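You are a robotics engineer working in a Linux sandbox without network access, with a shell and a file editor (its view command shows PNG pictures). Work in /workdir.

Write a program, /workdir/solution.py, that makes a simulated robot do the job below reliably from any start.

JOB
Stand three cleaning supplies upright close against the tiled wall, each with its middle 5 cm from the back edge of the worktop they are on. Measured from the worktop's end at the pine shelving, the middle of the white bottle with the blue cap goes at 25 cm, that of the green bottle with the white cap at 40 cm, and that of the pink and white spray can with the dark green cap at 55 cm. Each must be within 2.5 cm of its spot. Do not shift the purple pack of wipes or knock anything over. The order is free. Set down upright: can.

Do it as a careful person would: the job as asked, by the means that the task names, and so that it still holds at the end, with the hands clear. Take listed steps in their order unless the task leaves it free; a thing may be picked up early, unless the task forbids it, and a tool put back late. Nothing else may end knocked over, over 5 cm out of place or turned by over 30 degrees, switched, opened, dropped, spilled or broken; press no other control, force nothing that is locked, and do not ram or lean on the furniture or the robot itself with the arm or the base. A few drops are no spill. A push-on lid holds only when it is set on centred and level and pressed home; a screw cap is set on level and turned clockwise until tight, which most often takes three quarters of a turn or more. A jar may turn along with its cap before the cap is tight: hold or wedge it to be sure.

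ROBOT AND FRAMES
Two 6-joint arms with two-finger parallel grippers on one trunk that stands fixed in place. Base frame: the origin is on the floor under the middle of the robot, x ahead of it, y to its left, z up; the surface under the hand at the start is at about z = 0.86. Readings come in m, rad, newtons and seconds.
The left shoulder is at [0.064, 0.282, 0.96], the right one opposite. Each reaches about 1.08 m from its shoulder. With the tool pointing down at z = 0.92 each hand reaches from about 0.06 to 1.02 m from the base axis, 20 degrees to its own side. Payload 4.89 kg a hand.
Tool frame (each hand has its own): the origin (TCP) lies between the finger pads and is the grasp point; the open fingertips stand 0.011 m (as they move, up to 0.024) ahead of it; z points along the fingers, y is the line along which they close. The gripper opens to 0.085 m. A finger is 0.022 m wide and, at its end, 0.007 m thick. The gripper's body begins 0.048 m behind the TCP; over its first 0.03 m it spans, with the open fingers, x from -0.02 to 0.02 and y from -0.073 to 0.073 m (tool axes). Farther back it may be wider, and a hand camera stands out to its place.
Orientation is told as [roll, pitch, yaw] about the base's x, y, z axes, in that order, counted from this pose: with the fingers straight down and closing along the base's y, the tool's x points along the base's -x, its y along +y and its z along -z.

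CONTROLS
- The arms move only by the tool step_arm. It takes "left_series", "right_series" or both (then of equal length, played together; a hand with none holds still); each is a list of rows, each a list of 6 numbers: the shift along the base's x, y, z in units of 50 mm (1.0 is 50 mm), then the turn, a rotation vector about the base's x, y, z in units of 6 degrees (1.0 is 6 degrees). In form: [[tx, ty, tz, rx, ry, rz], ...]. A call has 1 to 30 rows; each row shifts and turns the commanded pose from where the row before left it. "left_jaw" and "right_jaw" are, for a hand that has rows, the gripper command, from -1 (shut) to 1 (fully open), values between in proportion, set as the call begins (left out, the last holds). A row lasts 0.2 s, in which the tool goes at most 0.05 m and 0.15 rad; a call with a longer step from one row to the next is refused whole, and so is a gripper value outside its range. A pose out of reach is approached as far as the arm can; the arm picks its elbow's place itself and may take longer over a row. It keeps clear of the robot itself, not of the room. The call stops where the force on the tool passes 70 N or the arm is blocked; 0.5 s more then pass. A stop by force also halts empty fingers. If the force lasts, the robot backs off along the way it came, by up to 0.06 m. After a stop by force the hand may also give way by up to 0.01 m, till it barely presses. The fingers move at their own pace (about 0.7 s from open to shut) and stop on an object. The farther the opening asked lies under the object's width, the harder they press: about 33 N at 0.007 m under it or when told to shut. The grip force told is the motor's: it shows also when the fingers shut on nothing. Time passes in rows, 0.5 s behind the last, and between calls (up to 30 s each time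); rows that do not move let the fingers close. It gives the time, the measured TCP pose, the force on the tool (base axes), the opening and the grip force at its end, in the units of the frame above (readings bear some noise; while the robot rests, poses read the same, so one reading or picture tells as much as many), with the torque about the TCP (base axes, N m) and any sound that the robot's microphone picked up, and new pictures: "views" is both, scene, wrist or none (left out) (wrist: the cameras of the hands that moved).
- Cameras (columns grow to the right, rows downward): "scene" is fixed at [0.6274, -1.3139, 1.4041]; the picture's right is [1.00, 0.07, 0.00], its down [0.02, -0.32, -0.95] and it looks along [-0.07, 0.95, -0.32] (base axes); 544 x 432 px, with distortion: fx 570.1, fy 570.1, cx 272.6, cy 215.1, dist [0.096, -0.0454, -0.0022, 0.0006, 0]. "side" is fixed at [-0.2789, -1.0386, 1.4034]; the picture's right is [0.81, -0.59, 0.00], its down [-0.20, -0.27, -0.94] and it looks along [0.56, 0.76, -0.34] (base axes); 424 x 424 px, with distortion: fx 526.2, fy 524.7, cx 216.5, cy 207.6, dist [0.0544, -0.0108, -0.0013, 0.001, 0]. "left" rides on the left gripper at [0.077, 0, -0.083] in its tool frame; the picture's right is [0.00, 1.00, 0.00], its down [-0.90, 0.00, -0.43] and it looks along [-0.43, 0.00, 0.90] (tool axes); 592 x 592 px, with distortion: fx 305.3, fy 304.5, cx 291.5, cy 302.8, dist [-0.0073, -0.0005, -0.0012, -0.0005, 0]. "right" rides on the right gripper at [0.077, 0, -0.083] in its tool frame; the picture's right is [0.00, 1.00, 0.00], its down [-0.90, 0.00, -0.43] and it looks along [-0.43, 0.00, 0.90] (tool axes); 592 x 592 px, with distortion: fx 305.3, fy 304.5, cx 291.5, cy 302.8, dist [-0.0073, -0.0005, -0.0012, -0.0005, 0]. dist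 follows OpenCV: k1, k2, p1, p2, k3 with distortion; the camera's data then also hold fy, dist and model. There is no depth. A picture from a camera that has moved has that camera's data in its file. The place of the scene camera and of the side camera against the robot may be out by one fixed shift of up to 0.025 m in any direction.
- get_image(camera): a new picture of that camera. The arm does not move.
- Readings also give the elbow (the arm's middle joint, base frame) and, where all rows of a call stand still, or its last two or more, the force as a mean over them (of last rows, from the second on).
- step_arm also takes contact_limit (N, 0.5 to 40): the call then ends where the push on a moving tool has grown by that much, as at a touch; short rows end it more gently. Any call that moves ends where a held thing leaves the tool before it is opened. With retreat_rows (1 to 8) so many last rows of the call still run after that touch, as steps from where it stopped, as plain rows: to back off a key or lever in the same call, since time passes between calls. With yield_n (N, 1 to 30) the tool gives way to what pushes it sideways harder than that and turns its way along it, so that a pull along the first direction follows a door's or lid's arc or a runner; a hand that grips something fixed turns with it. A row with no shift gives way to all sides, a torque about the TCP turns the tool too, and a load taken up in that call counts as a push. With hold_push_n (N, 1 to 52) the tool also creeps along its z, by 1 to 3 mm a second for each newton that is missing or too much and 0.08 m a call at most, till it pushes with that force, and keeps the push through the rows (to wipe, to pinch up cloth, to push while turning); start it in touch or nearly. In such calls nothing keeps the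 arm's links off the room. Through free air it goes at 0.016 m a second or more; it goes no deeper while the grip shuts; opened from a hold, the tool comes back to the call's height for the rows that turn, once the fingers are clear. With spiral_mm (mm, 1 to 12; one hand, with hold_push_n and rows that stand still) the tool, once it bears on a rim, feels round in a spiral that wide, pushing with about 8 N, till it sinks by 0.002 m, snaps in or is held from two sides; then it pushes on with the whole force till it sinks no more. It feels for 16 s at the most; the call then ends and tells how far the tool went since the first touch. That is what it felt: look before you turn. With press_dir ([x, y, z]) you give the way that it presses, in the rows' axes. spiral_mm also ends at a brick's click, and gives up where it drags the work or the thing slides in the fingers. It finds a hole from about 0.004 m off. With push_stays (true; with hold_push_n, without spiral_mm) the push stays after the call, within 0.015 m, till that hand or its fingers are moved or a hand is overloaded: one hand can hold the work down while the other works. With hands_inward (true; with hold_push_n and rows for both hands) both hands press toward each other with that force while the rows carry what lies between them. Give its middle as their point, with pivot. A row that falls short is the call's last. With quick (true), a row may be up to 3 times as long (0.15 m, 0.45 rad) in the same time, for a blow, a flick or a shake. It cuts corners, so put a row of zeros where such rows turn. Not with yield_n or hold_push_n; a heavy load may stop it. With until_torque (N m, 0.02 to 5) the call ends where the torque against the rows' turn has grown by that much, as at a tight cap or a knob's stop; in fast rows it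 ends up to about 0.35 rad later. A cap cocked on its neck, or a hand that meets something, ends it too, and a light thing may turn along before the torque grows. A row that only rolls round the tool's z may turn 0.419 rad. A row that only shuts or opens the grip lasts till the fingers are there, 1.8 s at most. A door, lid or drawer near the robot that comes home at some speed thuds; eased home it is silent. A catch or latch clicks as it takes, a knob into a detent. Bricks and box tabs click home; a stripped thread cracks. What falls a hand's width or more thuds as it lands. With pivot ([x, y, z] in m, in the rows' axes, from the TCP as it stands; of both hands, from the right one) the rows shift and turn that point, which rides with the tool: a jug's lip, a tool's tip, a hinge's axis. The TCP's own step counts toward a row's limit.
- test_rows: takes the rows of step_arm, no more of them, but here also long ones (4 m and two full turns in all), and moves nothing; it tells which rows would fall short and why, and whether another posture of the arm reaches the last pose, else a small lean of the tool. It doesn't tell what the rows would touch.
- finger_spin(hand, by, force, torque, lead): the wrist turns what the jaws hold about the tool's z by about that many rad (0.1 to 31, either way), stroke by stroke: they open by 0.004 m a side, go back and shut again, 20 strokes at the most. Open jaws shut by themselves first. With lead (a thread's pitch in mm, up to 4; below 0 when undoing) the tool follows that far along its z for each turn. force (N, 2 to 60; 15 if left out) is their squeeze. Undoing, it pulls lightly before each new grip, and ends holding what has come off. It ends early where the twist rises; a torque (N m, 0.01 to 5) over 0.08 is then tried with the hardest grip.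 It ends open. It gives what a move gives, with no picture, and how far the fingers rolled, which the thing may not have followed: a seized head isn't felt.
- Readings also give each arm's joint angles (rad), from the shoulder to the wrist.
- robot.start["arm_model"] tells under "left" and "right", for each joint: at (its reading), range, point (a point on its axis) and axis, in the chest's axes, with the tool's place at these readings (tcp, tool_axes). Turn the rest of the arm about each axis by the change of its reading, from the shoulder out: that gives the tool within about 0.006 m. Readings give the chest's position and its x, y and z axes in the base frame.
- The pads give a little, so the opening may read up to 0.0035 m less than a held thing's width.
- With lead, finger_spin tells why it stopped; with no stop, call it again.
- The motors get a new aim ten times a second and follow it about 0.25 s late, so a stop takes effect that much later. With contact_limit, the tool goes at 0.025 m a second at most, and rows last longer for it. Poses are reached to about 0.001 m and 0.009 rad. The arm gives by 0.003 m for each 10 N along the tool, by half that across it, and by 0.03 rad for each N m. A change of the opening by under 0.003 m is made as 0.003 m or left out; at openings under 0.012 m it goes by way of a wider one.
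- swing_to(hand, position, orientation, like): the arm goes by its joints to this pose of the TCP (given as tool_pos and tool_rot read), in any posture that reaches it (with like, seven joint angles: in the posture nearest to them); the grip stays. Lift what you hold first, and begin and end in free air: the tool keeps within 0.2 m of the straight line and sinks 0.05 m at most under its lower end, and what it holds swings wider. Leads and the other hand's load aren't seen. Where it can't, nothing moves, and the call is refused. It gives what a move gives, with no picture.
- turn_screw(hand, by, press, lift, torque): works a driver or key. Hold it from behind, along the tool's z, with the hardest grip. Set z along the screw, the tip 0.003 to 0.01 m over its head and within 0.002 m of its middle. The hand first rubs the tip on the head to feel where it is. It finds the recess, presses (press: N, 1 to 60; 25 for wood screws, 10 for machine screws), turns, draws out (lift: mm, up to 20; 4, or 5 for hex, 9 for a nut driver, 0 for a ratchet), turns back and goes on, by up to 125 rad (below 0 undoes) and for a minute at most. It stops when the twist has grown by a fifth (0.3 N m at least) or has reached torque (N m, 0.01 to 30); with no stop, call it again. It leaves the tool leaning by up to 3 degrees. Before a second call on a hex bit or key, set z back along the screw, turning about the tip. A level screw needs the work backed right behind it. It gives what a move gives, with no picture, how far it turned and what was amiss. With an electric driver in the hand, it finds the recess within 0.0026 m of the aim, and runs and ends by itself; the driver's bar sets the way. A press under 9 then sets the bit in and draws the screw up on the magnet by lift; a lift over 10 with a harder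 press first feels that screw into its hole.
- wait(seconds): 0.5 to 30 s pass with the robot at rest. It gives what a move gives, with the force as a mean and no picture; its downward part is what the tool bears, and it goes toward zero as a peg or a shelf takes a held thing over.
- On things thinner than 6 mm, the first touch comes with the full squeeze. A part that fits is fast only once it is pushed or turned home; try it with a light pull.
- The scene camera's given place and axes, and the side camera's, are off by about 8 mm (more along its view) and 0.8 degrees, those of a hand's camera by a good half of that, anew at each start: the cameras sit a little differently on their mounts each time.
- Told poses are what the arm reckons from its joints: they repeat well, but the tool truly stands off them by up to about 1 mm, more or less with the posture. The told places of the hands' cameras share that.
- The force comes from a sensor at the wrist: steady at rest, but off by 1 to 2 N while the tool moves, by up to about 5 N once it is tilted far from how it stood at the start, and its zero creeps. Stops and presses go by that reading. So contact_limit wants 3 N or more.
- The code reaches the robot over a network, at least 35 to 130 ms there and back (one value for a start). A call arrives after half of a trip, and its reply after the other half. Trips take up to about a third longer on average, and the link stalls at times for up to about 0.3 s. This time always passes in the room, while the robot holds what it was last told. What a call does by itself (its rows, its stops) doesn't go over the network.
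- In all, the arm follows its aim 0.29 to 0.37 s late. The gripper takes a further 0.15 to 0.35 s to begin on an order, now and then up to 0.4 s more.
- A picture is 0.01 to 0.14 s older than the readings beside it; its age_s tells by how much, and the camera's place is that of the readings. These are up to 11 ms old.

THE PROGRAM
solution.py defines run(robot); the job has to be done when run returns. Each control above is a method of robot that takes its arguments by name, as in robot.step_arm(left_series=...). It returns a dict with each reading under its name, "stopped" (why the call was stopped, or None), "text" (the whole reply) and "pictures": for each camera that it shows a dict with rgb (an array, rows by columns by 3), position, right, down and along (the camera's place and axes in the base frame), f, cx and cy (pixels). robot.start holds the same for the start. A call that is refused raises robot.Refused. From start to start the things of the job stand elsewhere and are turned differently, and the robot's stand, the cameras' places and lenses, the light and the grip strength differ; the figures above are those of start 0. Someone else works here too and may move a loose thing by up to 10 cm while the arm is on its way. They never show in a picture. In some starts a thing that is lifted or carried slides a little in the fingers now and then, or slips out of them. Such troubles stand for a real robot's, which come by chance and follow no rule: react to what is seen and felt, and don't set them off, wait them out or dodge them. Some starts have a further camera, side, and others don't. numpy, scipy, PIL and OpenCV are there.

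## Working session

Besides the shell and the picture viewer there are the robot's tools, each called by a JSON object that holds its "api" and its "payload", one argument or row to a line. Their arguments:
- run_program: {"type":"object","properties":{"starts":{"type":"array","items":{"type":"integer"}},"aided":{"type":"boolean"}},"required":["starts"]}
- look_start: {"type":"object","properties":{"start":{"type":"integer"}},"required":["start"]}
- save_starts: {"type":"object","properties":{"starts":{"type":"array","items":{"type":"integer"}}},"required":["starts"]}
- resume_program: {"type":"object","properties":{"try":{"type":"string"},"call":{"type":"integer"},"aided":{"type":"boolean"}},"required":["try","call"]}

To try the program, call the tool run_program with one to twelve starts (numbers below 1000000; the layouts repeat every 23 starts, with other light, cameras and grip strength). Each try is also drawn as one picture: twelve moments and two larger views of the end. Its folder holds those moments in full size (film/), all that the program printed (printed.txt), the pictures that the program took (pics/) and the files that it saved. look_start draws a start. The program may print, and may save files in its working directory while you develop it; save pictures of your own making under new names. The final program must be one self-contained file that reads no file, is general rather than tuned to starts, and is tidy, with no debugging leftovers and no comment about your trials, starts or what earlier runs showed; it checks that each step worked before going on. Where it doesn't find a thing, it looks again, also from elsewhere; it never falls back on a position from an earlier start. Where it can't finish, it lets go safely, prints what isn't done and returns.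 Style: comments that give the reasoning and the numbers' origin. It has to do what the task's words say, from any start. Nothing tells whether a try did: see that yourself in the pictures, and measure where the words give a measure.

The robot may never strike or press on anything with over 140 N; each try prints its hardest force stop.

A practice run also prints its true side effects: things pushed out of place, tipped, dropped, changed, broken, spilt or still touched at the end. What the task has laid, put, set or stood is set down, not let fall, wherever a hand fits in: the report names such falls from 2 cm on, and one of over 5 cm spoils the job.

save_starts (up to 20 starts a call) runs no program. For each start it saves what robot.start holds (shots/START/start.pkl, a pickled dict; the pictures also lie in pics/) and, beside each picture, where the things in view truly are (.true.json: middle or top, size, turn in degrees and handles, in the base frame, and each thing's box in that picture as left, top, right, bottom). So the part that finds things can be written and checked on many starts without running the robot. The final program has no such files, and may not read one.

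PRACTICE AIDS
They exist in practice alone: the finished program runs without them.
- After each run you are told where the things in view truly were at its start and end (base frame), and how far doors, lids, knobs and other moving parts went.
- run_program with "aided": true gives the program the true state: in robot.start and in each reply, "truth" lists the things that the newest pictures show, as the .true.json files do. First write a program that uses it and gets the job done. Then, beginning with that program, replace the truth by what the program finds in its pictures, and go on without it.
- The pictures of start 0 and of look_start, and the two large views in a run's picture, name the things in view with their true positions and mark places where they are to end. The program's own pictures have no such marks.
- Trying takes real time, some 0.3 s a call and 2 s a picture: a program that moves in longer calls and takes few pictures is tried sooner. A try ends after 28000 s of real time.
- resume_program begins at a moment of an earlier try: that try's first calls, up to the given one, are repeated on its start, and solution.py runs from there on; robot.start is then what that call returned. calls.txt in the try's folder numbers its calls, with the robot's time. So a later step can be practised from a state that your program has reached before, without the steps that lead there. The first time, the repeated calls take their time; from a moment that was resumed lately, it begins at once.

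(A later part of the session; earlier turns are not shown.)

```bash
cd /workdir; ls; cat src/a_head.py
```

```text
draw.py
ds.py
kin.py
mont.py
pics
runs
shots
showlog.py
solution.py
src
start0
tcol.py
tdbg.py
tfind.py
tfing.py
thand.py
tmaps.py
tmount.py
tortho.py
tplan.py
tr.py
troom.py
tshape.py
tshow.py
tstage.py
ttrack.py
vis.py
"""Stand three cleaning supplies in a row against the tiled wall.

The hand cameras find the worktop's back edge and end, and the supplies by fitting their outlines.
Each supply is gripped by its body with the tool tilted forward (pointing straight down, the arms
don't reach the wall), carried along a path that was checked against a model of the room, lowered
until it touches, let go and measured again.

Units are metres and radians. A tool pose is (x, y, z, tilt, yaw): the fingers point `tilt` away
from straight down toward the heading `yaw`, and always close along a level line.
"""
import itertools
from dataclasses import dataclass, replace

import cv2
import numpy as np
from scipy.optimize import minimize
from scipy.spatial.distance import cdist
from scipy.spatial.transform import Rotation

UP = np.array([0.0, 0.0, 1.0])
DEG = np.pi / 180
HANDS = ("left", "right")

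# From the job and the robot's description.
WORKTOP_Z = 0.86
SPOT_DEPTH = 0.05
FULL_OPENING = 0.085

# The furniture's sizes, measured in hand-camera pictures. They hang on the worktop's corner at the
# wall and the shelving, which is looked for at every start.
WORKTOP_DEPTH = 0.80
WORKTOP_LENGTH = 1.30
SHELVING_DEPTH = 0.497
PLATE_Z = 0.797  # the plate that the arms stand on, just in front of the worktop


class Trouble(Exception):
    """A step did not work out; the job looks again and goes on from what it then sees."""


def wrap(angle):
    return (angle + np.pi) % (2 * np.pi) - np.pi


def heading(yaw):
    return np.array([np.cos(yaw), np.sin(yaw), 0.0])


def shifted(pose, shift):
    return pose + np.r_[shift, 0, 0]


def tool_axes(pose):
    """The tool's x, y and z as the columns of a matrix, for one pose or an array of them."""
    tilt, yaw = pose[..., 3], pose[..., 4]
    st, ct, sy, cy = np.sin(tilt), np.cos(tilt), np.sin(yaw), np.cos(yaw)
    rows = [[-ct * cy, -sy, st * cy], [-ct * sy, cy, st * sy], [-st, 0 * st, -ct]]
    return np.stack([np.stack(row, -1) for row in rows], -2)


# ---------------------------------------------------------------------------------------------
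# The supplies and the room
# ---------------------------------------------------------------------------------------------

FINE_CIRCLE = np.array([(np.cos(a), np.sin(a), 1) for a in np.arange(0, 360, 5) * DEG])
CIRCLE = FINE_CIRCLE[::3]


@dataclass(frozen=True, eq=False)
class Supply:
    """A supply's spot and shape. A ring is (height, half of the wide side, half of the thin side),
    read off close-up pictures."""
    name: str
    spot: float  # its middle's distance from the worktop's end
    body: tuple  # rings
    cap: tuple  # rings
    colours: tuple  # all but white, which each of them has
    cap_colour: str
    telltale: tuple  # the colour that gives it away, and the height of that colour's middle
    grips: tuple  # (height, tilt in degrees) that keep the gripper's body clear of it, best first
    lying_grips: tuple  # heights for lifting it across its wide side when it lies

    @property
    def height(self):
        return self.cap[-1][0]

    def half_widths(self, height):
        rings = np.array(self.body + self.cap)
        return tuple(np.interp(height, rings[:, 0], rings[:, k]) for k in (1, 2))

    @property
    def is_round(self):
        return self.body[0][1] == self.body[0][2]


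WHITE = Supply(
    "white bottle", 0.25,
    body=((0, .039, .022), (.148, .040, .023), (.172, .029, .020), (.189, .019, .019)),
    cap=((.189, .020, .020), (.215, .020, .020)),
    colours=("blue",), cap_colour="blue", telltale=("blue", .203),
    grips=((.14, 55), (.145, 47), (.135, 63), (.16, 38), (.172, 27)), lying_grips=(.11,))
GREEN = Supply(
    "green bottle", 0.40,
    body=((0, .036, .0225), (.030, .037, .0235), (.062, .0345, .022), (.100, .038, .024),
          (.125, .038, .024), (.145, .033, .022), (.196, .0135, .0135)),
    cap=((.196, .015, .015), (.212, .015, .015), (.213, .0085, .0085), (.226, .0085, .0085)),
    colours=("green",), cap_colour="white", telltale=("green", .11),
    grips=((.12, 55), (.125, 47), (.12, 63), (.14, 37)), lying_grips=(.065, .115))
CAN = Supply(
    "spray can", 0.55,
    body=((0, .028, .028), (.162, .028, .028)),
    cap=((.162, .027, .027), (.208, .026, .026), (.214, .020, .020)),
    colours=("pink", "teal"), cap_colour="teal", telltale=("teal", .19),
    grips=((.135, 56), (.135, 63), (.138, 49)), lying_grips=(.11,))
SUPPLIES = (WHITE, GREEN, CAN)


@dataclass(frozen=True, eq=False)
class Placement:
    """Where a supply is: its foot's middle, and its wide side, thin side and axis as columns."""
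    supply: Supply
    foot: np.ndarray
    axes: np.ndarray

    @classmethod
    def standing(cls, supply, x, y, yaw, level=WORKTOP_Z):
        axes = np.column_stack([heading(yaw), heading(yaw + np.pi / 2), UP])
        return cls(supply, np.array([x, y, level]), axes)

    @classmethod
    def lying(cls, supply, x, y, yaw, level=WORKTOP_Z):
        """On its flat side, with its middle over (x, y) and its cap toward `yaw`."""
        middle = np.array([x, y, level + max(ring[2] for ring in supply.body)])
        axes = np.column_stack([heading(yaw + np.pi / 2), UP, heading(yaw)])
        return cls(supply, middle - heading(yaw) * supply.height / 2, axes)

    @property
    def upright(self):
        return self.axes[2, 2] > 0.9

    @property
    def yaw(self):
        way = self.axes[:, 0 if self.upright else 2]
        return np.arctan2(way[1], way[0])

    def at(self, height):
        return self.foot + height * self.axes[:, 2]

    def surface(self, rings, circle=CIRCLE):
        """Points round each of the rings."""
        oval = np.sign(circle) * abs(circle) ** 0.7  # the bottles are boxier than an ellipse
        local = np.array([(oval if wide > thin else circle) * (wide, thin, height)
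                          for height, wide, thin in rings])
        return self.foot + local.reshape(-1, 3) @ self.axes.T

    def spheres(self):
        """Two rows of spheres (x, y, z, radius) that fill the shape, for clearance checks."""
        heights = np.linspace(0.02, self.supply.height - 0.012, 9)
        wide, thin = self.supply.half_widths(heights)
        rows = [np.column_stack([side * (wide - thin), 0 * wide, heights]) for side in (-1, 1)]
        return np.column_stack([self.foot + np.vstack(rows) @ self.axes.T, np.tile(thin, 2)])


@dataclass(frozen=True, eq=False)
class Grasp:
    """How a supply sits in the hand: the TCP is `height` over its foot and `back` short of its
    axis, and the tool is tilted by `tilt` when the supply is upright."""
    supply: Supply
    height: float
    back: float
    tilt: float
    across_wide: bool = False

    @property
    def width(self):
        return 2 * self.supply.half_widths(self.height)[0 if self.across_wide else 1]

    def in_tool(self):
        axis = -np.array([np.sin(self.tilt), 0, np.cos(self.tilt)])
        away = np.array([-np.cos(self.tilt), 0, np.sin(self.tilt)])
        wide = np.cross(axis, away) if self.across_wide else away
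        axes = np.column_stack([wide, np.cross(axis, wide), axis])
        return Placement(self.supply, self.back * away - self.height * axis, axes)

    def held_at(self, pose):
        """Where the supply is when the tool has that pose."""
        inside, axes = self.in_tool(), tool_axes(pose)
        return Placement(self.supply, pose[:3] + axes @ inside.foot, axes @ inside.axes)

    def pose(self, foot, yaw, lying=False):
        """The tool's pose that has the supply's foot at `foot`, upright or with its cap to `yaw`."""
        pose = np.array([0, 0, 0, self.tilt - lying * np.pi / 2, yaw])
        return shifted(pose, foot - tool_axes(pose) @ self.in_tool().foot)


@dataclass(frozen=True)
class Room:
    """The worktop's corner at the wall and the shelving, and the heading that faces the wall."""
    x: float
    y: float
    yaw: float

    def local(self, points):
        """Points as (distance from the back edge, distance from the end, height over the top)."""
        offset = points - np.array([self.x, self.y, WORKTOP_Z])
        return offset @ self._axes()

    def point(self, depth, along, height=0.0):
        local = np.stack(np.broadcast_arrays(depth, along, height), -1)
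        return np.array([self.x, self.y, WORKTOP_Z]) + local @ self._axes().T

    def _axes(self):
        return np.column_stack([-heading(self.yaw), heading(self.yaw - np.pi / 2), UP])

    def bears(self, placement):
        """Whether there is something under a supply's middle at its level."""
        middle = placement.at(placement.supply.height / 2)
        depth, along, height = self.local(middle)
        if height > 0:
            return 0.01 < depth < WORKTOP_DEPTH and 0 < along < WORKTOP_LENGTH
        return depth > WORKTOP_DEPTH and abs(middle[0]) < 0.2 and abs(middle[1]) < 0.45

    def off_spot(self, placement):
        """How far a supply is from standing on its spot."""
        if not placement.upright:
            return np.inf
        return np.linalg.norm(placement.foot - self.point(SPOT_DEPTH, placement.supply.spot))
```

```bash
cd /workdir; cat src/b_see.py
```

```text
# ---------------------------------------------------------------------------------------------
# Seeing
# ---------------------------------------------------------------------------------------------

# The worktop's colour under neutral light. It fills much of every picture, so scaling a picture
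# to it takes out the camera's brightness and colour cast.
WOOD_RGB = np.array([0.53, 0.455, 0.353], np.float32)
# (hue, its half range in degrees, least saturation), from the histograms of such pictures
HUES = {"green": (117, 20, 0.22), "teal": (183, 14, 0.25), "blue": (223, 10, 0.30),
        "pink": (346, 22, 0.16), "wood": (35, 14, 0.17)}
WHITE_WEIGHT = 0.65  # less than a colour's, so that a coloured part stands out against the tiles
FINGERS_ROW = 0.56  # the gripper shows only below this share of a picture's height
# The corners of an open finger's black pad in the tool's frame: 22 mm wide, with a rounded end.
PAD = np.array([(side * x, FULL_OPENING / 2 + y, z) for side in (-1, 1) for y in (0, 0.0017)
                for x, z in ((0.011, -0.026), (0.011, 0.006), (0.0095, 0.0095), (0.006, 0.011))])


def ramp(value, zero, one):
    return np.clip((value - zero) / (one - zero), 0, 1)


def colour_maps(picture):
    """How much each pixel is of each colour and of each supply's colours; NaN where the black
    gripper hides the room. "dark" alone covers the gripper too."""
    rgb = cv2.GaussianBlur(np.asarray(picture["rgb"], np.float32), (0, 0), 0.7) + 1
    red, green, blue = np.moveaxis(rgb, -1, 0)
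    wooden = (red > 50) & (abs(green / red - 0.87) < 0.11) & (abs(blue / red - 0.63) < 0.18)
    rgb *= WOOD_RGB / np.median(rgb[wooden], axis=0) if wooden.mean() > 0.01 else 1 / 255
    hue, saturation, value = np.moveaxis(cv2.cvtColor(rgb, cv2.COLOR_RGB2HSV), -1, 0)
    maps = {"white": ramp(saturation, 0.24, 0.12) * ramp(value, 0.22, 0.32), "light": np.log(value)}
    for name, (middle, half, least) in HUES.items():
        maps[name] = (ramp(abs((hue - middle + 180) % 360 - 180), half + 10, half)
                      * ramp(saturation, least - 0.06, least + 0.06) * ramp(value, 0.08, 0.13))
    for supply in SUPPLIES:
        maps[supply] = np.minimum(sum(map(maps.get, supply.colours)) + WHITE_WEIGHT * maps["white"], 1)
    black = ((value < 0.25) & (saturation < 0.3)).astype(np.uint8)
    black[:int(FINGERS_ROW * len(black))] = 0
    hidden = cv2.dilate(cv2.morphologyEx(black, cv2.MORPH_OPEN, np.ones((9, 9))), np.ones((15, 15)))
    for image in maps.values():
        image[hidden > 0] = np.nan
    return maps | {"dark": ramp(value, 0.45, 0.15)}


@dataclass(frozen=True, eq=False)
class View:
    """A hand camera's picture, with the camera's place, its axes as columns, and its lens."""
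    maps: dict
    position: np.ndarray
    axes: np.ndarray
    focal: np.ndarray
    centre: np.ndarray
    distortion: np.ndarray

    @classmethod
    def of(cls, picture):
        return cls(colour_maps(picture), np.array(picture["position"]),
                   np.column_stack([picture[key] for key in ("right", "down", "along")]),
                   np.array([picture["f"], picture.get("fy", picture["f"])]),
                   np.array([picture["cx"], picture["cy"]]), np.array(picture.get("dist", np.zeros(5))))

    def remounted(self, right, down, along, roll):
        """The same picture from a camera that sits by so much off its told place."""
        return replace(self, position=self.position + self.axes @ (right, down, along),
                       axes=self.axes @ Rotation.from_rotvec(roll * UP).as_matrix())

    def project(self, points):
        local = (points - self.position) @ self.axes
        flat = np.clip(local[..., :2] / np.maximum(local[..., 2:], 1e-3), -3, 3)
        k1, k2, p1, p2, _ = self.distortion
        square = np.minimum((flat ** 2).sum(-1, keepdims=True), 2.5)  # the lens model ends with the picture
        bent = flat * (1 + k1 * square + k2 * square ** 2 + 2 * flat @ [[p2], [p1]]) + square * [p2, p1]
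        return (bent * self.focal + self.centre).astype(np.float32)

    def cast(self, pixel, z):
        """Where a pixel's ray meets the level z, but for the slight distortion."""
        ray = self.axes @ np.r_[(pixel - self.centre) / self.focal, 1]
        return self.position + ray * (z - self.position[2]) / min(ray[2], -1e-3)

    def sample(self, name, pixels):
        """A map's values at a grid of pixels, NaN outside the picture."""
        return cv2.remap(self.maps[name], pixels.astype(np.float32), None, cv2.INTER_LINEAR,
                         borderValue=np.nan)

    def outline(self, corners, count=48):
        """Pixels evenly round the picture of a convex solid, and the outward normals there."""
        hull = cv2.convexHull(self.project(corners))[:, 0]
        edges = np.roll(hull, -1, axis=0) - hull
        lengths = np.hypot(*edges.T) + 1e-6
        ends = np.cumsum(lengths)
        stations = (np.arange(count) + 0.5) / count * ends[-1]
        edge = np.searchsorted(ends, stations)
        ways = edges[edge] / lengths[edge, None]
        return hull[edge] + ways * (stations - ends[edge] + lengths[edge])[:, None], ways[:, ::-1] * [1, -1]

    def contrast(self, name, corners, reach):
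        """By how much a map is higher inside a solid's outline than outside, looking `reach` to
        both sides. Hidden parts count as no contrast."""
        points, normals = self.outline(corners)
        width = max(reach * self.focal[0] / np.linalg.norm(corners.mean(axis=0) - self.position), 2)
        offsets = np.array([-1, -0.6, -0.25, 0.25, 0.6, 1]) * width
        values = self.sample(name, points[:, None] + offsets[:, None] * normals[:, None])
        return np.nansum(values @ np.repeat([1 / 3, -1 / 3], 3)) / len(points)

    def filling(self, name, corners):
        """The shares of a solid's picture that are of a map's colour and that are in sight."""
        points, _ = self.outline(corners)
        middle = points.mean(axis=0)
        values = self.sample(name, middle + np.array([[0.3], [0.6], [0.8]]) * (points - middle)[:, None])
        return np.mean(values > WHITE_WEIGHT / 2), np.isfinite(values).mean()


def fit(score, start, units, reaches):
    """The numbers near `start` that make score(numbers, reach) greatest, from coarse to fine.
    `units` are steps in the numbers that each move an outline by about 0.01 m."""
    numbers, units = np.array(start, float), np.array(units)
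    for reach in reaches:
        simplex = numbers / units + np.vstack([0 * units, np.eye(len(units))]) * reach / 0.01
        options = {"initial_simplex": simplex, "xatol": 10 * reach, "fatol": 1, "maxfev": 60 * len(units)}
        numbers = units * minimize(lambda x: -score(x * units, reach), simplex[0],
                                   method="Nelder-Mead", options=options).x
    return numbers


def find_mount(views, tools):
    """How a camera sits off its told place, from where its pictures show the open fingers' pads.
    `tools` are the TCP and the tool's axes at each picture."""
    def score(mount, reach):
        return sum(view.remounted(*mount).contrast("dark", tcp + PAD * (1, side, 1) @ axes.T, reach)
                   for view, (tcp, axes) in zip(views, tools) for side in (-1, 1))

    play = np.linspace(-0.007, 0.007, 5)  # the mounts are told to be off by 5 mm, more along the view
    start = max(itertools.product(play, play, 2 * play, [0]), key=lambda mount: score(mount, 0.004))
    return fit(score, start, [0.01, 0.01, 0.025, 10 * DEG], (0.003, 0.0015, 0.0008))


def parts(placement):
    """For the body and the cap: the name of its map, its corners, and its share of the outline."""
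    supply = placement.supply
    return [(supply, placement.surface(supply.body), 0.65),
            (supply.cap_colour, placement.surface(supply.cap), 0.35)]


def agreement(views, placement, reach):
    return sum(share * view.contrast(name, corners, reach)
               for name, corners, share in parts(placement) for view in views)


def likeness(views, placement):
    """From 0 to 1: how well the pictures bear out that the supply is there, where it is in sight."""
    coloured, in_sight, shares = np.transpose([
        (*np.sum([view.filling(name, corners) for view in views], axis=0), share)
        for name, corners, share in parts(placement)])
    if in_sight[0] < 0.2:
        return 0.0
    fillings = (coloured + 0.1) / (in_sight + 0.1)  # a cap that is out of sight doesn't count
    return agreement(views, placement, 0.007) / (in_sight @ shares) * np.sqrt(fillings.prod())


def refit(views, placement, turn=True, reaches=(0.012, 0.005, 0.002)):
    """The placement, moved on its surface to where the pictures show it."""
    supply = placement.supply
    kind = Placement.standing if placement.upright else Placement.lying
    middle = placement.at(supply.height / 2)
    level = WORKTOP_Z if middle[2] > WORKTOP_Z else PLATE_Z
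    build = lambda x, y, yaw=placement.yaw: kind(supply, x, y, yaw, level)
    count = 3 if turn and not (placement.upright and supply.is_round) else 2
    units = [0.01, 0.01, (30 if placement.upright else 8) * DEG]
    return build(*fit(lambda numbers, reach: agreement(views, build(*numbers), reach),
                      [*middle[:2], placement.yaw][:count], units[:count], reaches))


class GripWatch:
    """Follows a supply between the pads, where it can slide and swing. Its foot is mostly out of
    the holding hand's picture, so its labels are matched to how they looked when it was gripped."""

    UNITS = np.array([0.02, 0.015, 8 * DEG])

    def __init__(self, view, pose, grasp):
        supply = grasp.supply
        heights = np.arange(0.004, supply.height, 0.003)
        rings = np.column_stack([heights, *supply.half_widths(heights)])
        held = grasp.held_at(pose)
        points = held.surface(rings, FINE_CIRCLE).reshape(len(rings), -1, 3)
        outward, to_camera = points - held.at(heights[:, None])[:, None], view.position - points
        facing = (outward * to_camera).sum(axis=-1) > 0
        self.marks = ((points[facing] - held.foot) @ held.axes)[None]
        self.grasp, self.colours = grasp, ("white", *supply.colours)
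        self.looks = self.read(view, held)

    def read(self, view, held):
        pixels = view.project(held.foot + self.marks @ held.axes.T)
        return np.array([view.sample(name, pixels) for name in self.colours])

    def has_slid(self, view, pose):
        """Whether the supply sits differently than at the last look; `grasp` is brought up to date."""
        build = lambda height, back, tilt: replace(self.grasp, height=height, back=back, tilt=tilt)
        before = np.array([self.grasp.height, self.grasp.back, self.grasp.tilt])

        def score(numbers, reach):
            held = build(*numbers).held_at(pose)
            mismatch = np.nanmean(np.r_[np.square(self.read(view, held) - self.looks).ravel(), 1])
            change = np.linalg.norm((numbers - before) / self.UNITS)  # in doubt, it hasn't moved
            return 0.3 * agreement([view], held, reach) - mismatch - 0.009 * change

        starts = [before + (slide, 0, swing * DEG) for slide in np.arange(0, 0.07, 0.008)
                  for swing in range(-30, 31, 6)]
        starts = [before] + sorted(starts, key=lambda numbers: -score(numbers, 0.006))[:2]
        fitted = [fit(score, start, self.UNITS, (0.005, 0.002)) for start in starts]
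        after = max(fitted, key=lambda numbers: score(numbers, 0.003))
        slid = (abs(after - before) > (0.007, 0.007, 4 * DEG)).any()  # more than the fit's scatter
        if slid:
            self.grasp = build(*after)
        return slid


def guesses(view, supply, room):
    """For each patch of the supply's telltale colour, the standing and the lying placement that
    explain it best. From one place the two can look alike."""
    colour, height = supply.telltale
    _, _, stats, centres = cv2.connectedComponentsWithStats((view.maps[colour] > 0.5).astype(np.uint8))
    for patch in np.argsort(-stats[1:, cv2.CC_STAT_AREA])[:8] + 1:
        if stats[patch, cv2.CC_STAT_AREA] < 40:
            break
        standing, lying = [], []
        for rise, turn in itertools.product((-0.03, 0, 0.03), np.arange(0, 180, 45) * DEG):
            x, y, _ = view.cast(centres[patch], WORKTOP_Z + height + rise)
            standing.append(Placement.standing(supply, x, y, room.yaw + turn))
        for level, yaw in itertools.product((WORKTOP_Z, PLATE_Z), np.arange(0, 360, 15) * DEG):
            x, y, _ = view.cast(centres[patch], level + 0.025) + (supply.height / 2 - height) * heading(yaw)
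            lying.append(Placement.lying(supply, x, y, yaw, level))
        for kind in (standing, lying):
            yield from sorted(filter(room.bears, kind), key=lambda p: -agreement([view], p, 0.015))[:1]


def find(views, supply, room):
    """The supply's most likely placement and its likeness."""
    rough = [refit([view], guess, reaches=[0.012]) for view in views for guess in guesses(view, supply, room)]
    rough.sort(key=lambda placement: -likeness(views, placement))
    fitted = filter(room.bears, (refit(views, placement) for placement in rough[:5]))
    merit = lambda placement: max(agreement(views, placement, 0.004), 0) * likeness(views, placement)
    best = max(fitted, key=merit, default=None)
    return best, likeness(views, best) if best else 0.0


def beside(views, name, line, way, reach):
    """For each view and each point of a line, a map's mean toward `way` and its mean away from it."""
    points = line[:, None] + np.array([[1], [0.6], [0.25], [-0.25], [-0.6], [-1]]) * reach * way
    values = np.array([view.sample(name, view.project(points)) for view in views])
    return values[..., :3].mean(axis=-1), values[..., 3:].mean(axis=-1)


def back_edge(views, room, reach):
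    """The length of the room's back edge that shows wood in front of white tiles, over all views."""
    line, way = room.point(0, np.arange(0, 1, 0.02)), -heading(room.yaw)
    wood, white = (np.subtract(*beside(views, name, line, way, reach)) for name in ("wood", "white"))
    return 0.02 * np.nansum(np.minimum(wood, -white))


def end_edge(views, room, reach):
    """The length of the room's end that shows wood beside something darker: a gap, a lower shelf
    or the floor. The step is capped, so that what counts is its length."""
    line, way = room.point(np.arange(0.25, WORKTOP_DEPTH, 0.01), 0), heading(room.yaw - np.pi / 2)
    step = np.clip(np.subtract(*beside(views, "light", line, way, reach)) / 0.2, -1, 1)
    return 0.01 * np.nansum(step * beside(views, "wood", line, way, 0.03)[0])


def find_room(views):
    """The room whose edges the pictures show, or None. It is sought all over the arms' reach."""
    rooms = [Room(x, 0.5, yaw) for x in np.arange(0.6, 1.3, 0.01) for yaw in np.arange(-15, 16, 2.5) * DEG]
    rough = max(rooms, key=lambda room: back_edge(views, room, 0.02))
    x, yaw = fit(lambda n, reach: back_edge(views, Room(n[0], rough.y, n[1]), reach),
                 [rough.x, rough.yaw], [0.01, DEG], (0.012, 0.006))
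    rooms = [Room(*Room(x, rough.y, yaw).point(0, along)[:2], yaw) for along in np.arange(-0.5, 0.5, 0.003)]
    rough = max(rooms, key=lambda room: end_edge(views, room, 0.008))
    both = lambda n, reach: back_edge(views, Room(*n), reach) + end_edge(views, Room(*n), reach)
    room = Room(*fit(both, [rough.x, rough.y, rough.yaw], [0.01, 0.01, DEG], (0.006, 0.004)))
    return room if min(back_edge(views, room, 0.008), end_edge(views, room, 0.008)) > 0.2 else None


def is_bare(views, point, radius=0.07):
    """Whether every bit of the worktop around a point shows as wood from somewhere."""
    disc = point + np.linspace(0, radius, 6)[:, None, None] * CIRCLE * (1, 1, 0)
    wood = np.nan_to_num([view.sample("wood", view.project(disc)) for view in views])
    return (wood.max(axis=0) > 0.5).all()
```

```bash
cd /workdir; cat src/c_plan.py; cat src/d_body.py
```

```text
# ---------------------------------------------------------------------------------------------
# The arms' geometry and the choice of grasps and paths
# ---------------------------------------------------------------------------------------------

class Arm:
    """Closed-form inverse kinematics in the elbow-up posture, and the arm's bulk as spheres.
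    The right arm is the left one's mirror image."""

    def __init__(self, start, hand):
        model = start["arm_model"][hand]
        self.hand = hand
        self.mirror = np.array([1.0, 1.0 if hand == "left" else -1.0, 1.0])
        joints = [0, 1, 3, 4, 5, 6]  # the third reading belongs to no joint
        base, shoulder, elbow, wrist, knee, flange = np.array(model["point"])[joints]
        _, sideways, _, _, link, _ = np.array(model["axis"])[joints]
        hub = knee + ((flange - knee) @ link) * link  # where the last two axes cross
        across = lambda v: np.linalg.norm(v - (v @ sideways) * sideways)
        self.base = (base + start["chest position"]) * self.mirror
        self.upper, self.fore = across(elbow - shoulder), across(wrist - elbow)
        self.link = across(hub - wrist)
        self.offset = abs((hub - base) @ sideways)
        self.upper_offset = abs((shoulder - base) @ sideways)
        self.tool = np.linalg.norm(model["tcp"] - hub)
        self.limits = np.array(model["range"])[joints]

    def solve(self, poses):
        """For each pose: the joint angles, the room to the arm's limits as a length, and the
        spheres of the links (the first 8 are the shoulder and the upper arm)."""
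        axes = tool_axes(poses)
        tool_x, tool_z = axes[..., 0] * self.mirror, axes[..., 2] * self.mirror
        tcp = poses[:, :3] * self.mirror
        dot = lambda a, b: (a * b).sum(-1)
        hub = tcp - self.tool * tool_z
        out = hub - self.base
        radius = np.hypot(out[:, 0], out[:, 1])
        pan = np.arctan2(out[:, 1], out[:, 0]) + np.arcsin(np.minimum(self.offset / radius, 1))
        ahead = np.column_stack([np.cos(pan), np.sin(pan), 0 * pan])
        side = np.cross(UP, ahead)
        link = np.cross(tool_z, side)
        link /= np.linalg.norm(link, axis=1, keepdims=True) + 1e-9
        wrist = hub + self.offset * side - self.link * link
        far, high = dot(wrist - self.base, ahead), wrist[:, 2] - self.base[2]
        span = np.hypot(far, high)
        bend = np.arccos(np.clip((span ** 2 - self.upper ** 2 - self.fore ** 2)
                                 / (2 * self.upper * self.fore), -1, 1))
        lean = np.arctan2(far, high) - np.arctan2(self.fore * np.sin(bend),
                                                  self.upper + self.fore * np.cos(bend))
        pitch = lean + bend - np.arctan2(-link[:, 2], dot(link, ahead))
        swing = np.arccos(np.clip(-dot(tool_z, side), -1, 1))
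        roll = np.arctan2(dot(np.cross(link, tool_x), tool_z), -dot(link, tool_x))
        angles = np.column_stack([-pan, lean, bend, pitch, swing, roll])

        # Keep off the stretched elbow, the base's axis, the wrist's singular pose and the joints'
        # ends; 1 rad counts as 0.1 m.
        to_ends = np.minimum(angles - self.limits[:, 0], self.limits[:, 1] - angles).min(axis=1)
        room = np.min([self.upper + self.fore - span - 0.005, radius - self.offset - 0.03,
                       0.1 * (np.sin(swing) - 0.3), 0.1 * (to_ends - 0.15)], axis=0)

        base = np.broadcast_to(self.base, hub.shape)
        elbow = base + self.upper * (np.sin(lean)[:, None] * ahead + np.cos(lean)[:, None] * UP)
        inward = self.upper_offset * side
        # (from, to, radius as seen in the scene pictures, number of spheres)
        capsules = [(base - inward, elbow - inward, 0.06, 8), (elbow - 0.6 * inward, elbow, 0.06, 2),
                    (elbow, wrist, 0.042, 10), (wrist + 0.015 * side, hub - self.link * link, 0.047, 5),
                    (hub - self.link * link, hub + 0.015 * link, 0.047, 4),
                    (hub - 0.015 * tool_z, tcp - 0.14 * tool_z, 0.045, 4)]
        centres = np.concatenate([np.linspace(a, b, n, axis=1) for a, b, _, n in capsules], axis=1)
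        radii = np.repeat([c[2] for c in capsules], [c[3] for c in capsules])
        return angles, room, with_radii(centres * self.mirror, radii)


def with_radii(centres, radii):
    return np.concatenate([centres, np.broadcast_to(radii, centres.shape[:-1])[..., None]], -1)


def hand_spheres(opening):
    """The gripper and its camera in the tool's frame, from the sizes in the robot's description."""
    spheres = [(0, 0, -0.095, 0.04), (0.077, 0, -0.095, 0.032), (0.045, 0, -0.115, 0.03)]
    for side in (-1, 1):
        spheres += [(x, side * (opening / 2 + 0.003), z, 0.005)
                    for x in (-0.006, 0.006) for z in (0.014, -0.005)]
        spheres += [(0, side * (opening / 2 + 0.009), -0.026, 0.013),
                    (0, side * (opening / 2 + 0.012), -0.045, 0.016),
                    (0, side * (opening / 4 + 0.031), -0.07, 0.021)]
    return np.array(spheres)


def carried(spheres, poses):
    """Spheres given in the tool's frame, at each of the poses."""
    centres = poses[:, None, :3] + np.einsum("nij,kj->nki", tool_axes(poses), spheres[:, :3])
    return with_radii(centres, spheres[:, 3])


def sphere_gap(a, b):
    a, b = a.reshape(-1, 4), b.reshape(-1, 4)
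    return (cdist(a[:, :3], b[:, :3]) - a[:, 3:] - b[:, 3]).min() if len(b) else np.inf


def box_gap(spheres, low, high):
    beyond = np.maximum(np.array(low) - spheres[..., :3], spheres[..., :3] - np.array(high))
    distance = np.linalg.norm(np.maximum(beyond, 0), axis=-1) + np.minimum(beyond.max(axis=-1), 0)
    return (distance - spheres[..., 3]).min()


def sample_path(path, step=0.02):
    """Poses along straight legs between waypoints; a turn counts by its sweep at the wrist."""
    poses = [np.array(path[:1], float)]
    for a, b in zip(path, path[1:]):
        count = int(max(np.linalg.norm(b[:3] - a[:3]), 0.25 * np.linalg.norm(b[3:] - a[3:])) / step)
        poses.append(np.linspace(a, b, count + 2)[1:])
    return np.vstack(poses)


@dataclass(frozen=True, eq=False)
class Transfer:
    """A planned move of one supply: the hand, its way in to the grasp, and where it is set down."""
    hand: str
    grasp: Grasp
    opening: float
    entry: list
    foot: np.ndarray
    merit: float


# Heights over the worktop. Sponges, mugs and brushes, up to LOW_THINGS tall, may be anywhere. Glass
# jugs and jars hardly show in a picture, so the back of the worktop to both sides of the row of
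# spots counts as filled up to TALL_THINGS.
LOW_THINGS = 0.10
TALL_THINGS = 0.23
CARRYING_HEIGHTS = (0.135, 0.265)  # of the load's foot: over the low things, over the other supplies
LEAST_HIGH_TILT = 10 * DEG  # a raised tool that leans less far forward costs too much reach
HOVER = 0.025  # of a supply's foot, where the feeling for the worktop begins
AMPLE_GAP = 0.025  # more clearance than this is worth nothing more
LEAST_GAP = 0.003
FAR = 5.0


class Planner:
    """Chooses grasps and paths by their clearance from the room, the supplies and the robot."""

    # The robot's camera mast, measured in the scene pictures.
    MAST = np.array([(-0.085, 0, z, 0.03) for z in np.arange(0.8, 1.45, 0.04)] + [(-0.06, 0, 1.52, 0.12)])
    SOLIDS = [((-FAR, -FAR, -FAR), (0, FAR, FAR)),  # wall
              ((-FAR, -FAR, -FAR), (SHELVING_DEPTH, 0, FAR)),  # shelving
              ((-FAR, -FAR, 0.08), (0.86, -0.09, 0.22)),  # the open door that juts out of it
              ((-FAR, -FAR, -FAR), (0.35, WHITE.spot - 0.115, TALL_THINGS - 0.04)),
              ((-FAR, CAN.spot + 0.15, -FAR), (0.35, FAR, TALL_THINGS))]
    # Where the tallest of the low things stand. Even a landing hand keeps its camera out of it.
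    WASHING_UP = ((0.35, 0, -FAR), (0.50, FAR, LOW_THINGS))

    def __init__(self, arms, room, hand_poses, placements):
        self.arms, self.room, self.hand_poses, self.placements = arms, room, hand_poses, placements

    def gap(self, hand, path, opening=FULL_OPENING, grasp=None, ignore=None, landing=False):
        """The least clearance along a path. `ignore` is the supply that the hand goes for; when
        `landing`, the hand and its load may come down among the low things."""
        arm, poses = self.arms[hand], sample_path(path)
        angles, room, links = arm.solve(poses)
        if room.min() < 0 or np.abs(np.diff(angles, axis=0)).max(initial=0) > 0.4:
            return min(room.min(), -0.001)
        gripper = carried(hand_spheres(opening), poses)
        load = carried(grasp.in_tool().spheres(), poses) if grasp else gripper[:, :0]
        everything = np.concatenate([links, gripper, load], axis=1)
        local = lambda spheres: with_radii(self.room.local(spheres[..., :3]), spheres[..., 3])

        other = HANDS[hand == "left"]
        other_pose = self.hand_poses[other][None]
        robot = np.vstack([self.MAST, self.arms[other].solve(other_pose)[2][0],
                           carried(hand_spheres(FULL_OPENING), other_pose)[0]])
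        supplies = np.vstack([np.zeros((0, 4))] + [
            p.spheres() for s, p in self.placements.items() if s is not ignore])
        stand = np.array([(*(arm.base * arm.mirror - UP * drop), 0.075) for drop in (0, 0.06, 0.12)])
        outer = everything[:, 20:]  # from the wrist on
        to_own_arm = (np.linalg.norm(outer[:, :, None, :3] - links[:, None, :8, :3], axis=-1)
                      - outer[:, :, None, 3] - links[:, None, :8, 3]).min()
        robot_parts = everything[:, :everything.shape[1] - load.shape[1]]
        among_low = (links if landing else everything)[:, 3:]  # the shoulder can't be lifted
        # The robot holds its parts some 0.03 m apart by itself, so they get that much more.
        gaps = [room.min(), sphere_gap(everything, robot) - 0.03, to_own_arm - 0.02,
                sphere_gap(outer, stand) - 0.02, sphere_gap(everything, supplies),
                box_gap(local(among_low), (-FAR, 0, -FAR), (WORKTOP_DEPTH, FAR, LOW_THINGS)),
                box_gap(local(robot_parts), (-FAR, 0, -FAR), (WORKTOP_DEPTH, FAR, 0)) + 0.015 * landing,
                box_gap(local(gripper[:, :3]), *self.WASHING_UP) + 0.01,
                box_gap(local(robot_parts), *self.SOLIDS[0])]
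        gaps += [box_gap(local(robot_parts if landing else everything), *box) for box in self.SOLIDS[1:]]
        return min(AMPLE_GAP, *gaps)

    def best_path(self, hand, paths, **kwargs):
        """Of the paths, the one with the best balance of clearance and shortness, and its merit."""
        best = None, -np.inf
        for path in sorted(paths, key=path_length):
            cost = 0.01 * path_length(path)
            if AMPLE_GAP - cost <= best[1]:
                break
            gap = self.gap(hand, path, **kwargs)
            if gap >= LEAST_GAP and gap - cost > best[1]:
                best = path, gap - cost
        return best

    def route(self, hand, start, goal):
        """A path for the empty hand: straight, or over everything, or by way of the arm's front."""
        paths = [[start, goal]]
        for height in (0.33, 0.42):
            up, over = (np.r_[p[:2], max(p[2], WORKTOP_Z + height), p[3:]] for p in (start, goal))
            front = np.array([0.38, 0.2 * self.arms[hand].mirror[1], WORKTOP_Z + height, 10 * DEG, 0])
            for via in ([up], [over], [up, over], [front], [up, front], [front, over], [up, front, over]):
                paths.append([start, *via, goal])
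        return self.best_path(hand, paths)[0]

    def entries(self, pick, placement):
        """Ways for the open hand to a pick pose, each from where its camera sees the supply."""
        if placement.upright:
            over = np.r_[pick[:2], placement.at(placement.supply.height)[2] + 0.055, pick[3:]]
            return [[over, pick], self.withdrawal(pick)[::-1]]
        over = np.r_[pick[:2], WORKTOP_Z + LOW_THINGS + 0.09, LEAST_HIGH_TILT, pick[4]]
        return [[over, shifted(pick, 0.05 * UP), pick]]

    def withdrawal(self, pose):
        """From around a standing supply: back until the fingertips are clear of it, then up."""
        back = shifted(pose, -0.09 * heading(pose[4]) + 0.045 * UP)
        return [pose, back, np.r_[back[:2] - 0.06 * heading(pose[4])[:2], WORKTOP_Z + 0.30, back[3:]]]

    def picks(self, hand, placement):
        """The workable ways to take a supply, as (merit, grasp, opening, entry), best first."""
        found = []
        for cost, grasp, yaw, opening in grasp_choices(placement):
            for turn in (wrap(yaw), wrap(yaw) - np.copysign(2 * np.pi, wrap(yaw))):
                if abs(turn) < 1.5 * np.pi:
                    entries = self.entries(grasp.pose(placement.foot, turn, not placement.upright), placement)
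                    entry, merit = self.best_path(hand, entries, opening=opening, ignore=grasp.supply,
                                                  landing=True)
                    found += [(merit - cost - 0.005 * abs(turn), grasp, opening, entry)] if entry else []
        return sorted(found, key=lambda pick: -pick[0])

    def places(self, hand, grasp, foot):
        """The workable poses to set a supply down at `foot`, as (merit, pose), best first."""
        found = []
        for yaw in self.room.yaw + np.arange(-60, 61, 10) * DEG:
            place = grasp.pose(foot, yaw)
            path = self.lead_in(place) + self.withdrawal(place)
            gap = self.gap(hand, path, ignore=grasp.supply, landing=True)
            if gap >= LEAST_GAP:
                slack = min(self.arms[hand].solve(place[None])[1][0], 0.06)
                found.append((gap + 0.2 * slack - 0.003 * abs(yaw - self.room.yaw), place))
        return sorted(found, key=lambda entry: -entry[0])

    def set_back(self, pose):
        """The pose kept 0.13 m from the wall. Higher up, the arms reach no nearer."""
        return shifted(pose, -max(0.13 - self.room.local(pose[:3])[0], 0) * heading(self.room.yaw))

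    def lead_in(self, place):
        """From the carrying height down to just over a set-down pose."""
        return [shifted(self.set_back(place), CARRYING_HEIGHTS[0] * UP), shifted(place, HOVER * UP)]

    def lift(self, grasp, start, height):
        """The way up from `start` until all of the load is `height` over the worktop."""
        up = self.set_back(np.r_[start[:3], max(start[3], LEAST_HIGH_TILT), start[4]])
        load = grasp.held_at(up).spheres()
        rise = max(WORKTOP_Z + height - np.min(load[:, 2] - load[:, 3]), 0)
        return [start, shifted(start, min(HOVER, rise) * UP), shifted(up, rise * UP)]

    def carry(self, hand, grasp, start, foot):
        """The best way for the loaded hand from `start` to the head of the lead-in, as
        (merit, lift, path, set-down pose), or None."""
        options = dict(opening=grasp.width, grasp=grasp, ignore=grasp.supply)
        lifts = [(height, self.lift(grasp, start, height)) for height in CARRYING_HEIGHTS]
        lifts = [(height, lift) for height, lift in lifts
                 if self.gap(hand, lift, landing=True, **options) >= LEAST_GAP]
        found = []
        for (merit, place), (height, lift) in itertools.product(self.places(hand, grasp, foot)[:4], lifts):
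            end = self.lead_in(place)[0]
            depth, along, _ = self.room.local(lift[-1][:3])
            goal = self.room.local(end[:3])[1]
            detours = [[], [(0.3, goal)], [(depth, goal)], [(0.3, along), (0.3, goal)],
                       [(depth, along + 0.12), (0.3, goal)], [(0.3, goal + 0.12)], [(0.3, goal - 0.12)]]
            paths = [[lift[-1], *(np.r_[self.room.point(*corner)[:2], place[2] + height, end[3:]]
                                  for corner in detour), end] for detour in detours]
            path, path_merit = self.best_path(hand, paths, **options)
            if path:
                found.append((merit + path_merit - 0.05 * height, lift, path, place))
                if path_merit > AMPLE_GAP / 2:
                    break
        return max(found, key=lambda way: way[0], default=None)

    def transfer(self, placement, foot):
        """The best way to stand a supply at `foot`, or None."""
        found = []
        for hand in HANDS:
            workable = 0
            for merit, grasp, opening, entry in self.picks(hand, placement)[:12]:
                way = self.carry(hand, grasp, entry[-1], foot)
                if way and self.route(hand, self.hand_poses[hand], entry[0]):
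                    found.append(Transfer(hand, grasp, opening, entry, foot, merit + way[0]))
                    workable += 1
                if workable == 3:
                    break
        return max(found, key=lambda transfer: transfer.merit, default=None)


def grasp_choices(placement):
    """Ways to grip a supply, as (cost, grasp, the tool's yaw, opening). A cost is the clearance
    that is worth giving up to avoid that way."""
    supply = placement.supply
    if not placement.upright:
        for height, tilt in itertools.product(supply.lying_grips, (52, 58, 65, 75, 85)):
            grasp = Grasp(supply, height, 0.004, tilt * DEG, across_wide=True)
            yield 2e-4 * abs(tilt - 65), grasp, placement.yaw, FULL_OPENING
        return
    for height, tilt in supply.grips:
        # Held 10 mm short of its axis, it stays clear of the gripper's body at these tilts.
        grasp = Grasp(supply, height, 0.010 * min(tilt / 37, 1), tilt * DEG)
        # Higher up a bottle tapers, and has less way to slide before it is lost.
        cost = 1e-4 * abs(tilt - 55) + 0.7 * (height - supply.grips[0][0])
        if supply.is_round:
            turns = [(yaw * DEG, 0) for yaw in range(-120, 121, 20)]
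        else:  # fingers that are somewhat askew turn a bottle square as they shut
            turns = [(placement.yaw + flip + skew * DEG, 6e-4 * abs(skew))
                     for flip in (0, np.pi) for skew in (0, -12, 12, -24, 24)]
            for side in (-1, 1):  # its wide side leaves the open fingers only a few millimetres
                wide = replace(grasp, back=0.004, across_wide=True)
                yield cost + 0.018, wide, placement.yaw + side * np.pi / 2, FULL_OPENING
        for yaw, skew_cost in turns:
            yield cost + skew_cost, grasp, yaw, FULL_OPENING
            yield cost + skew_cost + 0.005, grasp, yaw, grasp.width + 0.02


def path_length(path):
    legs = np.diff(path, axis=0)
    return np.linalg.norm(legs[:, :3], axis=1).sum() + 0.1 * np.linalg.norm(legs[:, 3:], axis=1).sum()


# ---------------------------------------------------------------------------------------------
# Moving the hands
# ---------------------------------------------------------------------------------------------

ROW_TIME = 0.2
ROW_UNITS = np.array([0.05] * 3 + [6 * DEG] * 3)
MOST_ROWS = 30
STILL = [[0.0] * 6]
TOOL_DOWN = np.diag([-1.0, 1.0, -1.0])  # the pose that the robot's angles are counted from


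class Body:
    """The robot's controls in terms of tool poses, with the newest readings."""

    def __init__(self, robot):
        self.robot = robot
        self.reading = robot.start
        # The yaw is carried along because a reading can't tell +180 from -180 degrees.
        self.yaws = dict.fromkeys(HANDS, 0.0)

    def axes(self, hand):
        return Rotation.from_euler("xyz", self.reading[f"{hand}_tool_rot"]).as_matrix() @ TOOL_DOWN

    def pose(self, hand):
        axes = self.axes(hand)
        yaw = self.yaws[hand] + wrap(np.arctan2(-axes[0, 1], axes[1, 1]) - self.yaws[hand])
        return np.r_[self.reading[f"{hand}_tool_pos"], np.arctan2(-axes[2, 0], -axes[2, 2]), yaw]

    def poses(self):
        return {hand: self.pose(hand) for hand in HANDS}

    def opening(self, hand):
        return self.reading[f"{hand}_gripper_width"]

    def force(self, hand):
        return np.array(self.reading[f"{hand}_ft_force"])

    def step(self, **arguments):
        self.reading = self.robot.step_arm(**arguments)
        return self.reading["stopped"]

    def rows(self, hand, poses):
        """Rows that lead from the hand's measured pose through the given ones."""
        points = np.vstack([self.pose(hand)[:3], poses[:, :3]])
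        turns = Rotation.from_matrix(np.concatenate([self.axes(hand)[None], tool_axes(poses)]))
        steps = np.hstack([np.diff(points, axis=0), (turns[1:] * turns[:-1].inv()).as_rotvec()])
        return (steps / ROW_UNITS).tolist()

    def follow(self, paths, speed=0.2, **options):
        """Moves each hand along its waypoints; returns why a call was stopped, or None."""
        legs = {hand: timed([self.pose(hand), *path], speed) for hand, path in paths.items()}
        count = max(map(len, legs.values()))
        for poses in legs.values():
            poses += poses[-1:] * (count - len(poses))
        for chunk in np.array_split(np.arange(count), -(-count // (MOST_ROWS - 1))):
            parts = {hand: np.array(poses)[chunk] for hand, poses in legs.items()}
            rows = {f"{hand}_series": self.rows(hand, part) + STILL for hand, part in parts.items()}
            stopped = self.step(**rows, **options)
            for hand, part in parts.items():
                nearest = np.linalg.norm(part[:, :3] - self.pose(hand)[:3], axis=1).argmin()
                self.yaws[hand] = part[nearest if stopped else -1, 4]
                if not stopped and np.linalg.norm(self.pose(hand)[:3] - part[-1, :3]) > 0.01:
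                    stopped = f"the {hand} hand fell short"
            if stopped:
                return stopped
        return None

    def move(self, hand, path, speed=0.2, **options):
        stopped = self.follow({hand: path}, speed, **options)
        if stopped:
            raise Trouble(f"the {hand} arm was stopped: {stopped}")

    def set_jaws(self, hand, opening):
        """Opens or shuts the fingers; 1.2 s cover their delay and their travel."""
        command = float(np.clip(2 * opening / FULL_OPENING - 1, -1, 1))
        self.step(**{f"{hand}_series": STILL * 6, f"{hand}_jaw": command})

    def picture(self, camera):
        return self.robot.get_image(camera=camera)["pictures"][camera]


def timed(path, speed):
    """One pose a row along the waypoints, each leg eased in and out so that a load isn't jerked."""
    poses = []
    for a, b in zip(path, path[1:]):
        length = max(np.linalg.norm(b[:3] - a[:3]), 0.36 * np.linalg.norm(b[3:] - a[3:]))
        if length > 5e-4 or (b is path[-1] and not poses):
            count = int(np.ceil(length / (speed * ROW_TIME))) + 2
            shares = np.minimum(1.0, np.minimum(np.arange(1, count + 1), np.arange(count, 0, -1)) / 3)
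            shares = np.cumsum(shares) / shares.sum()
            poses += [a + share * (b - a) for share in shares]
    return poses
```

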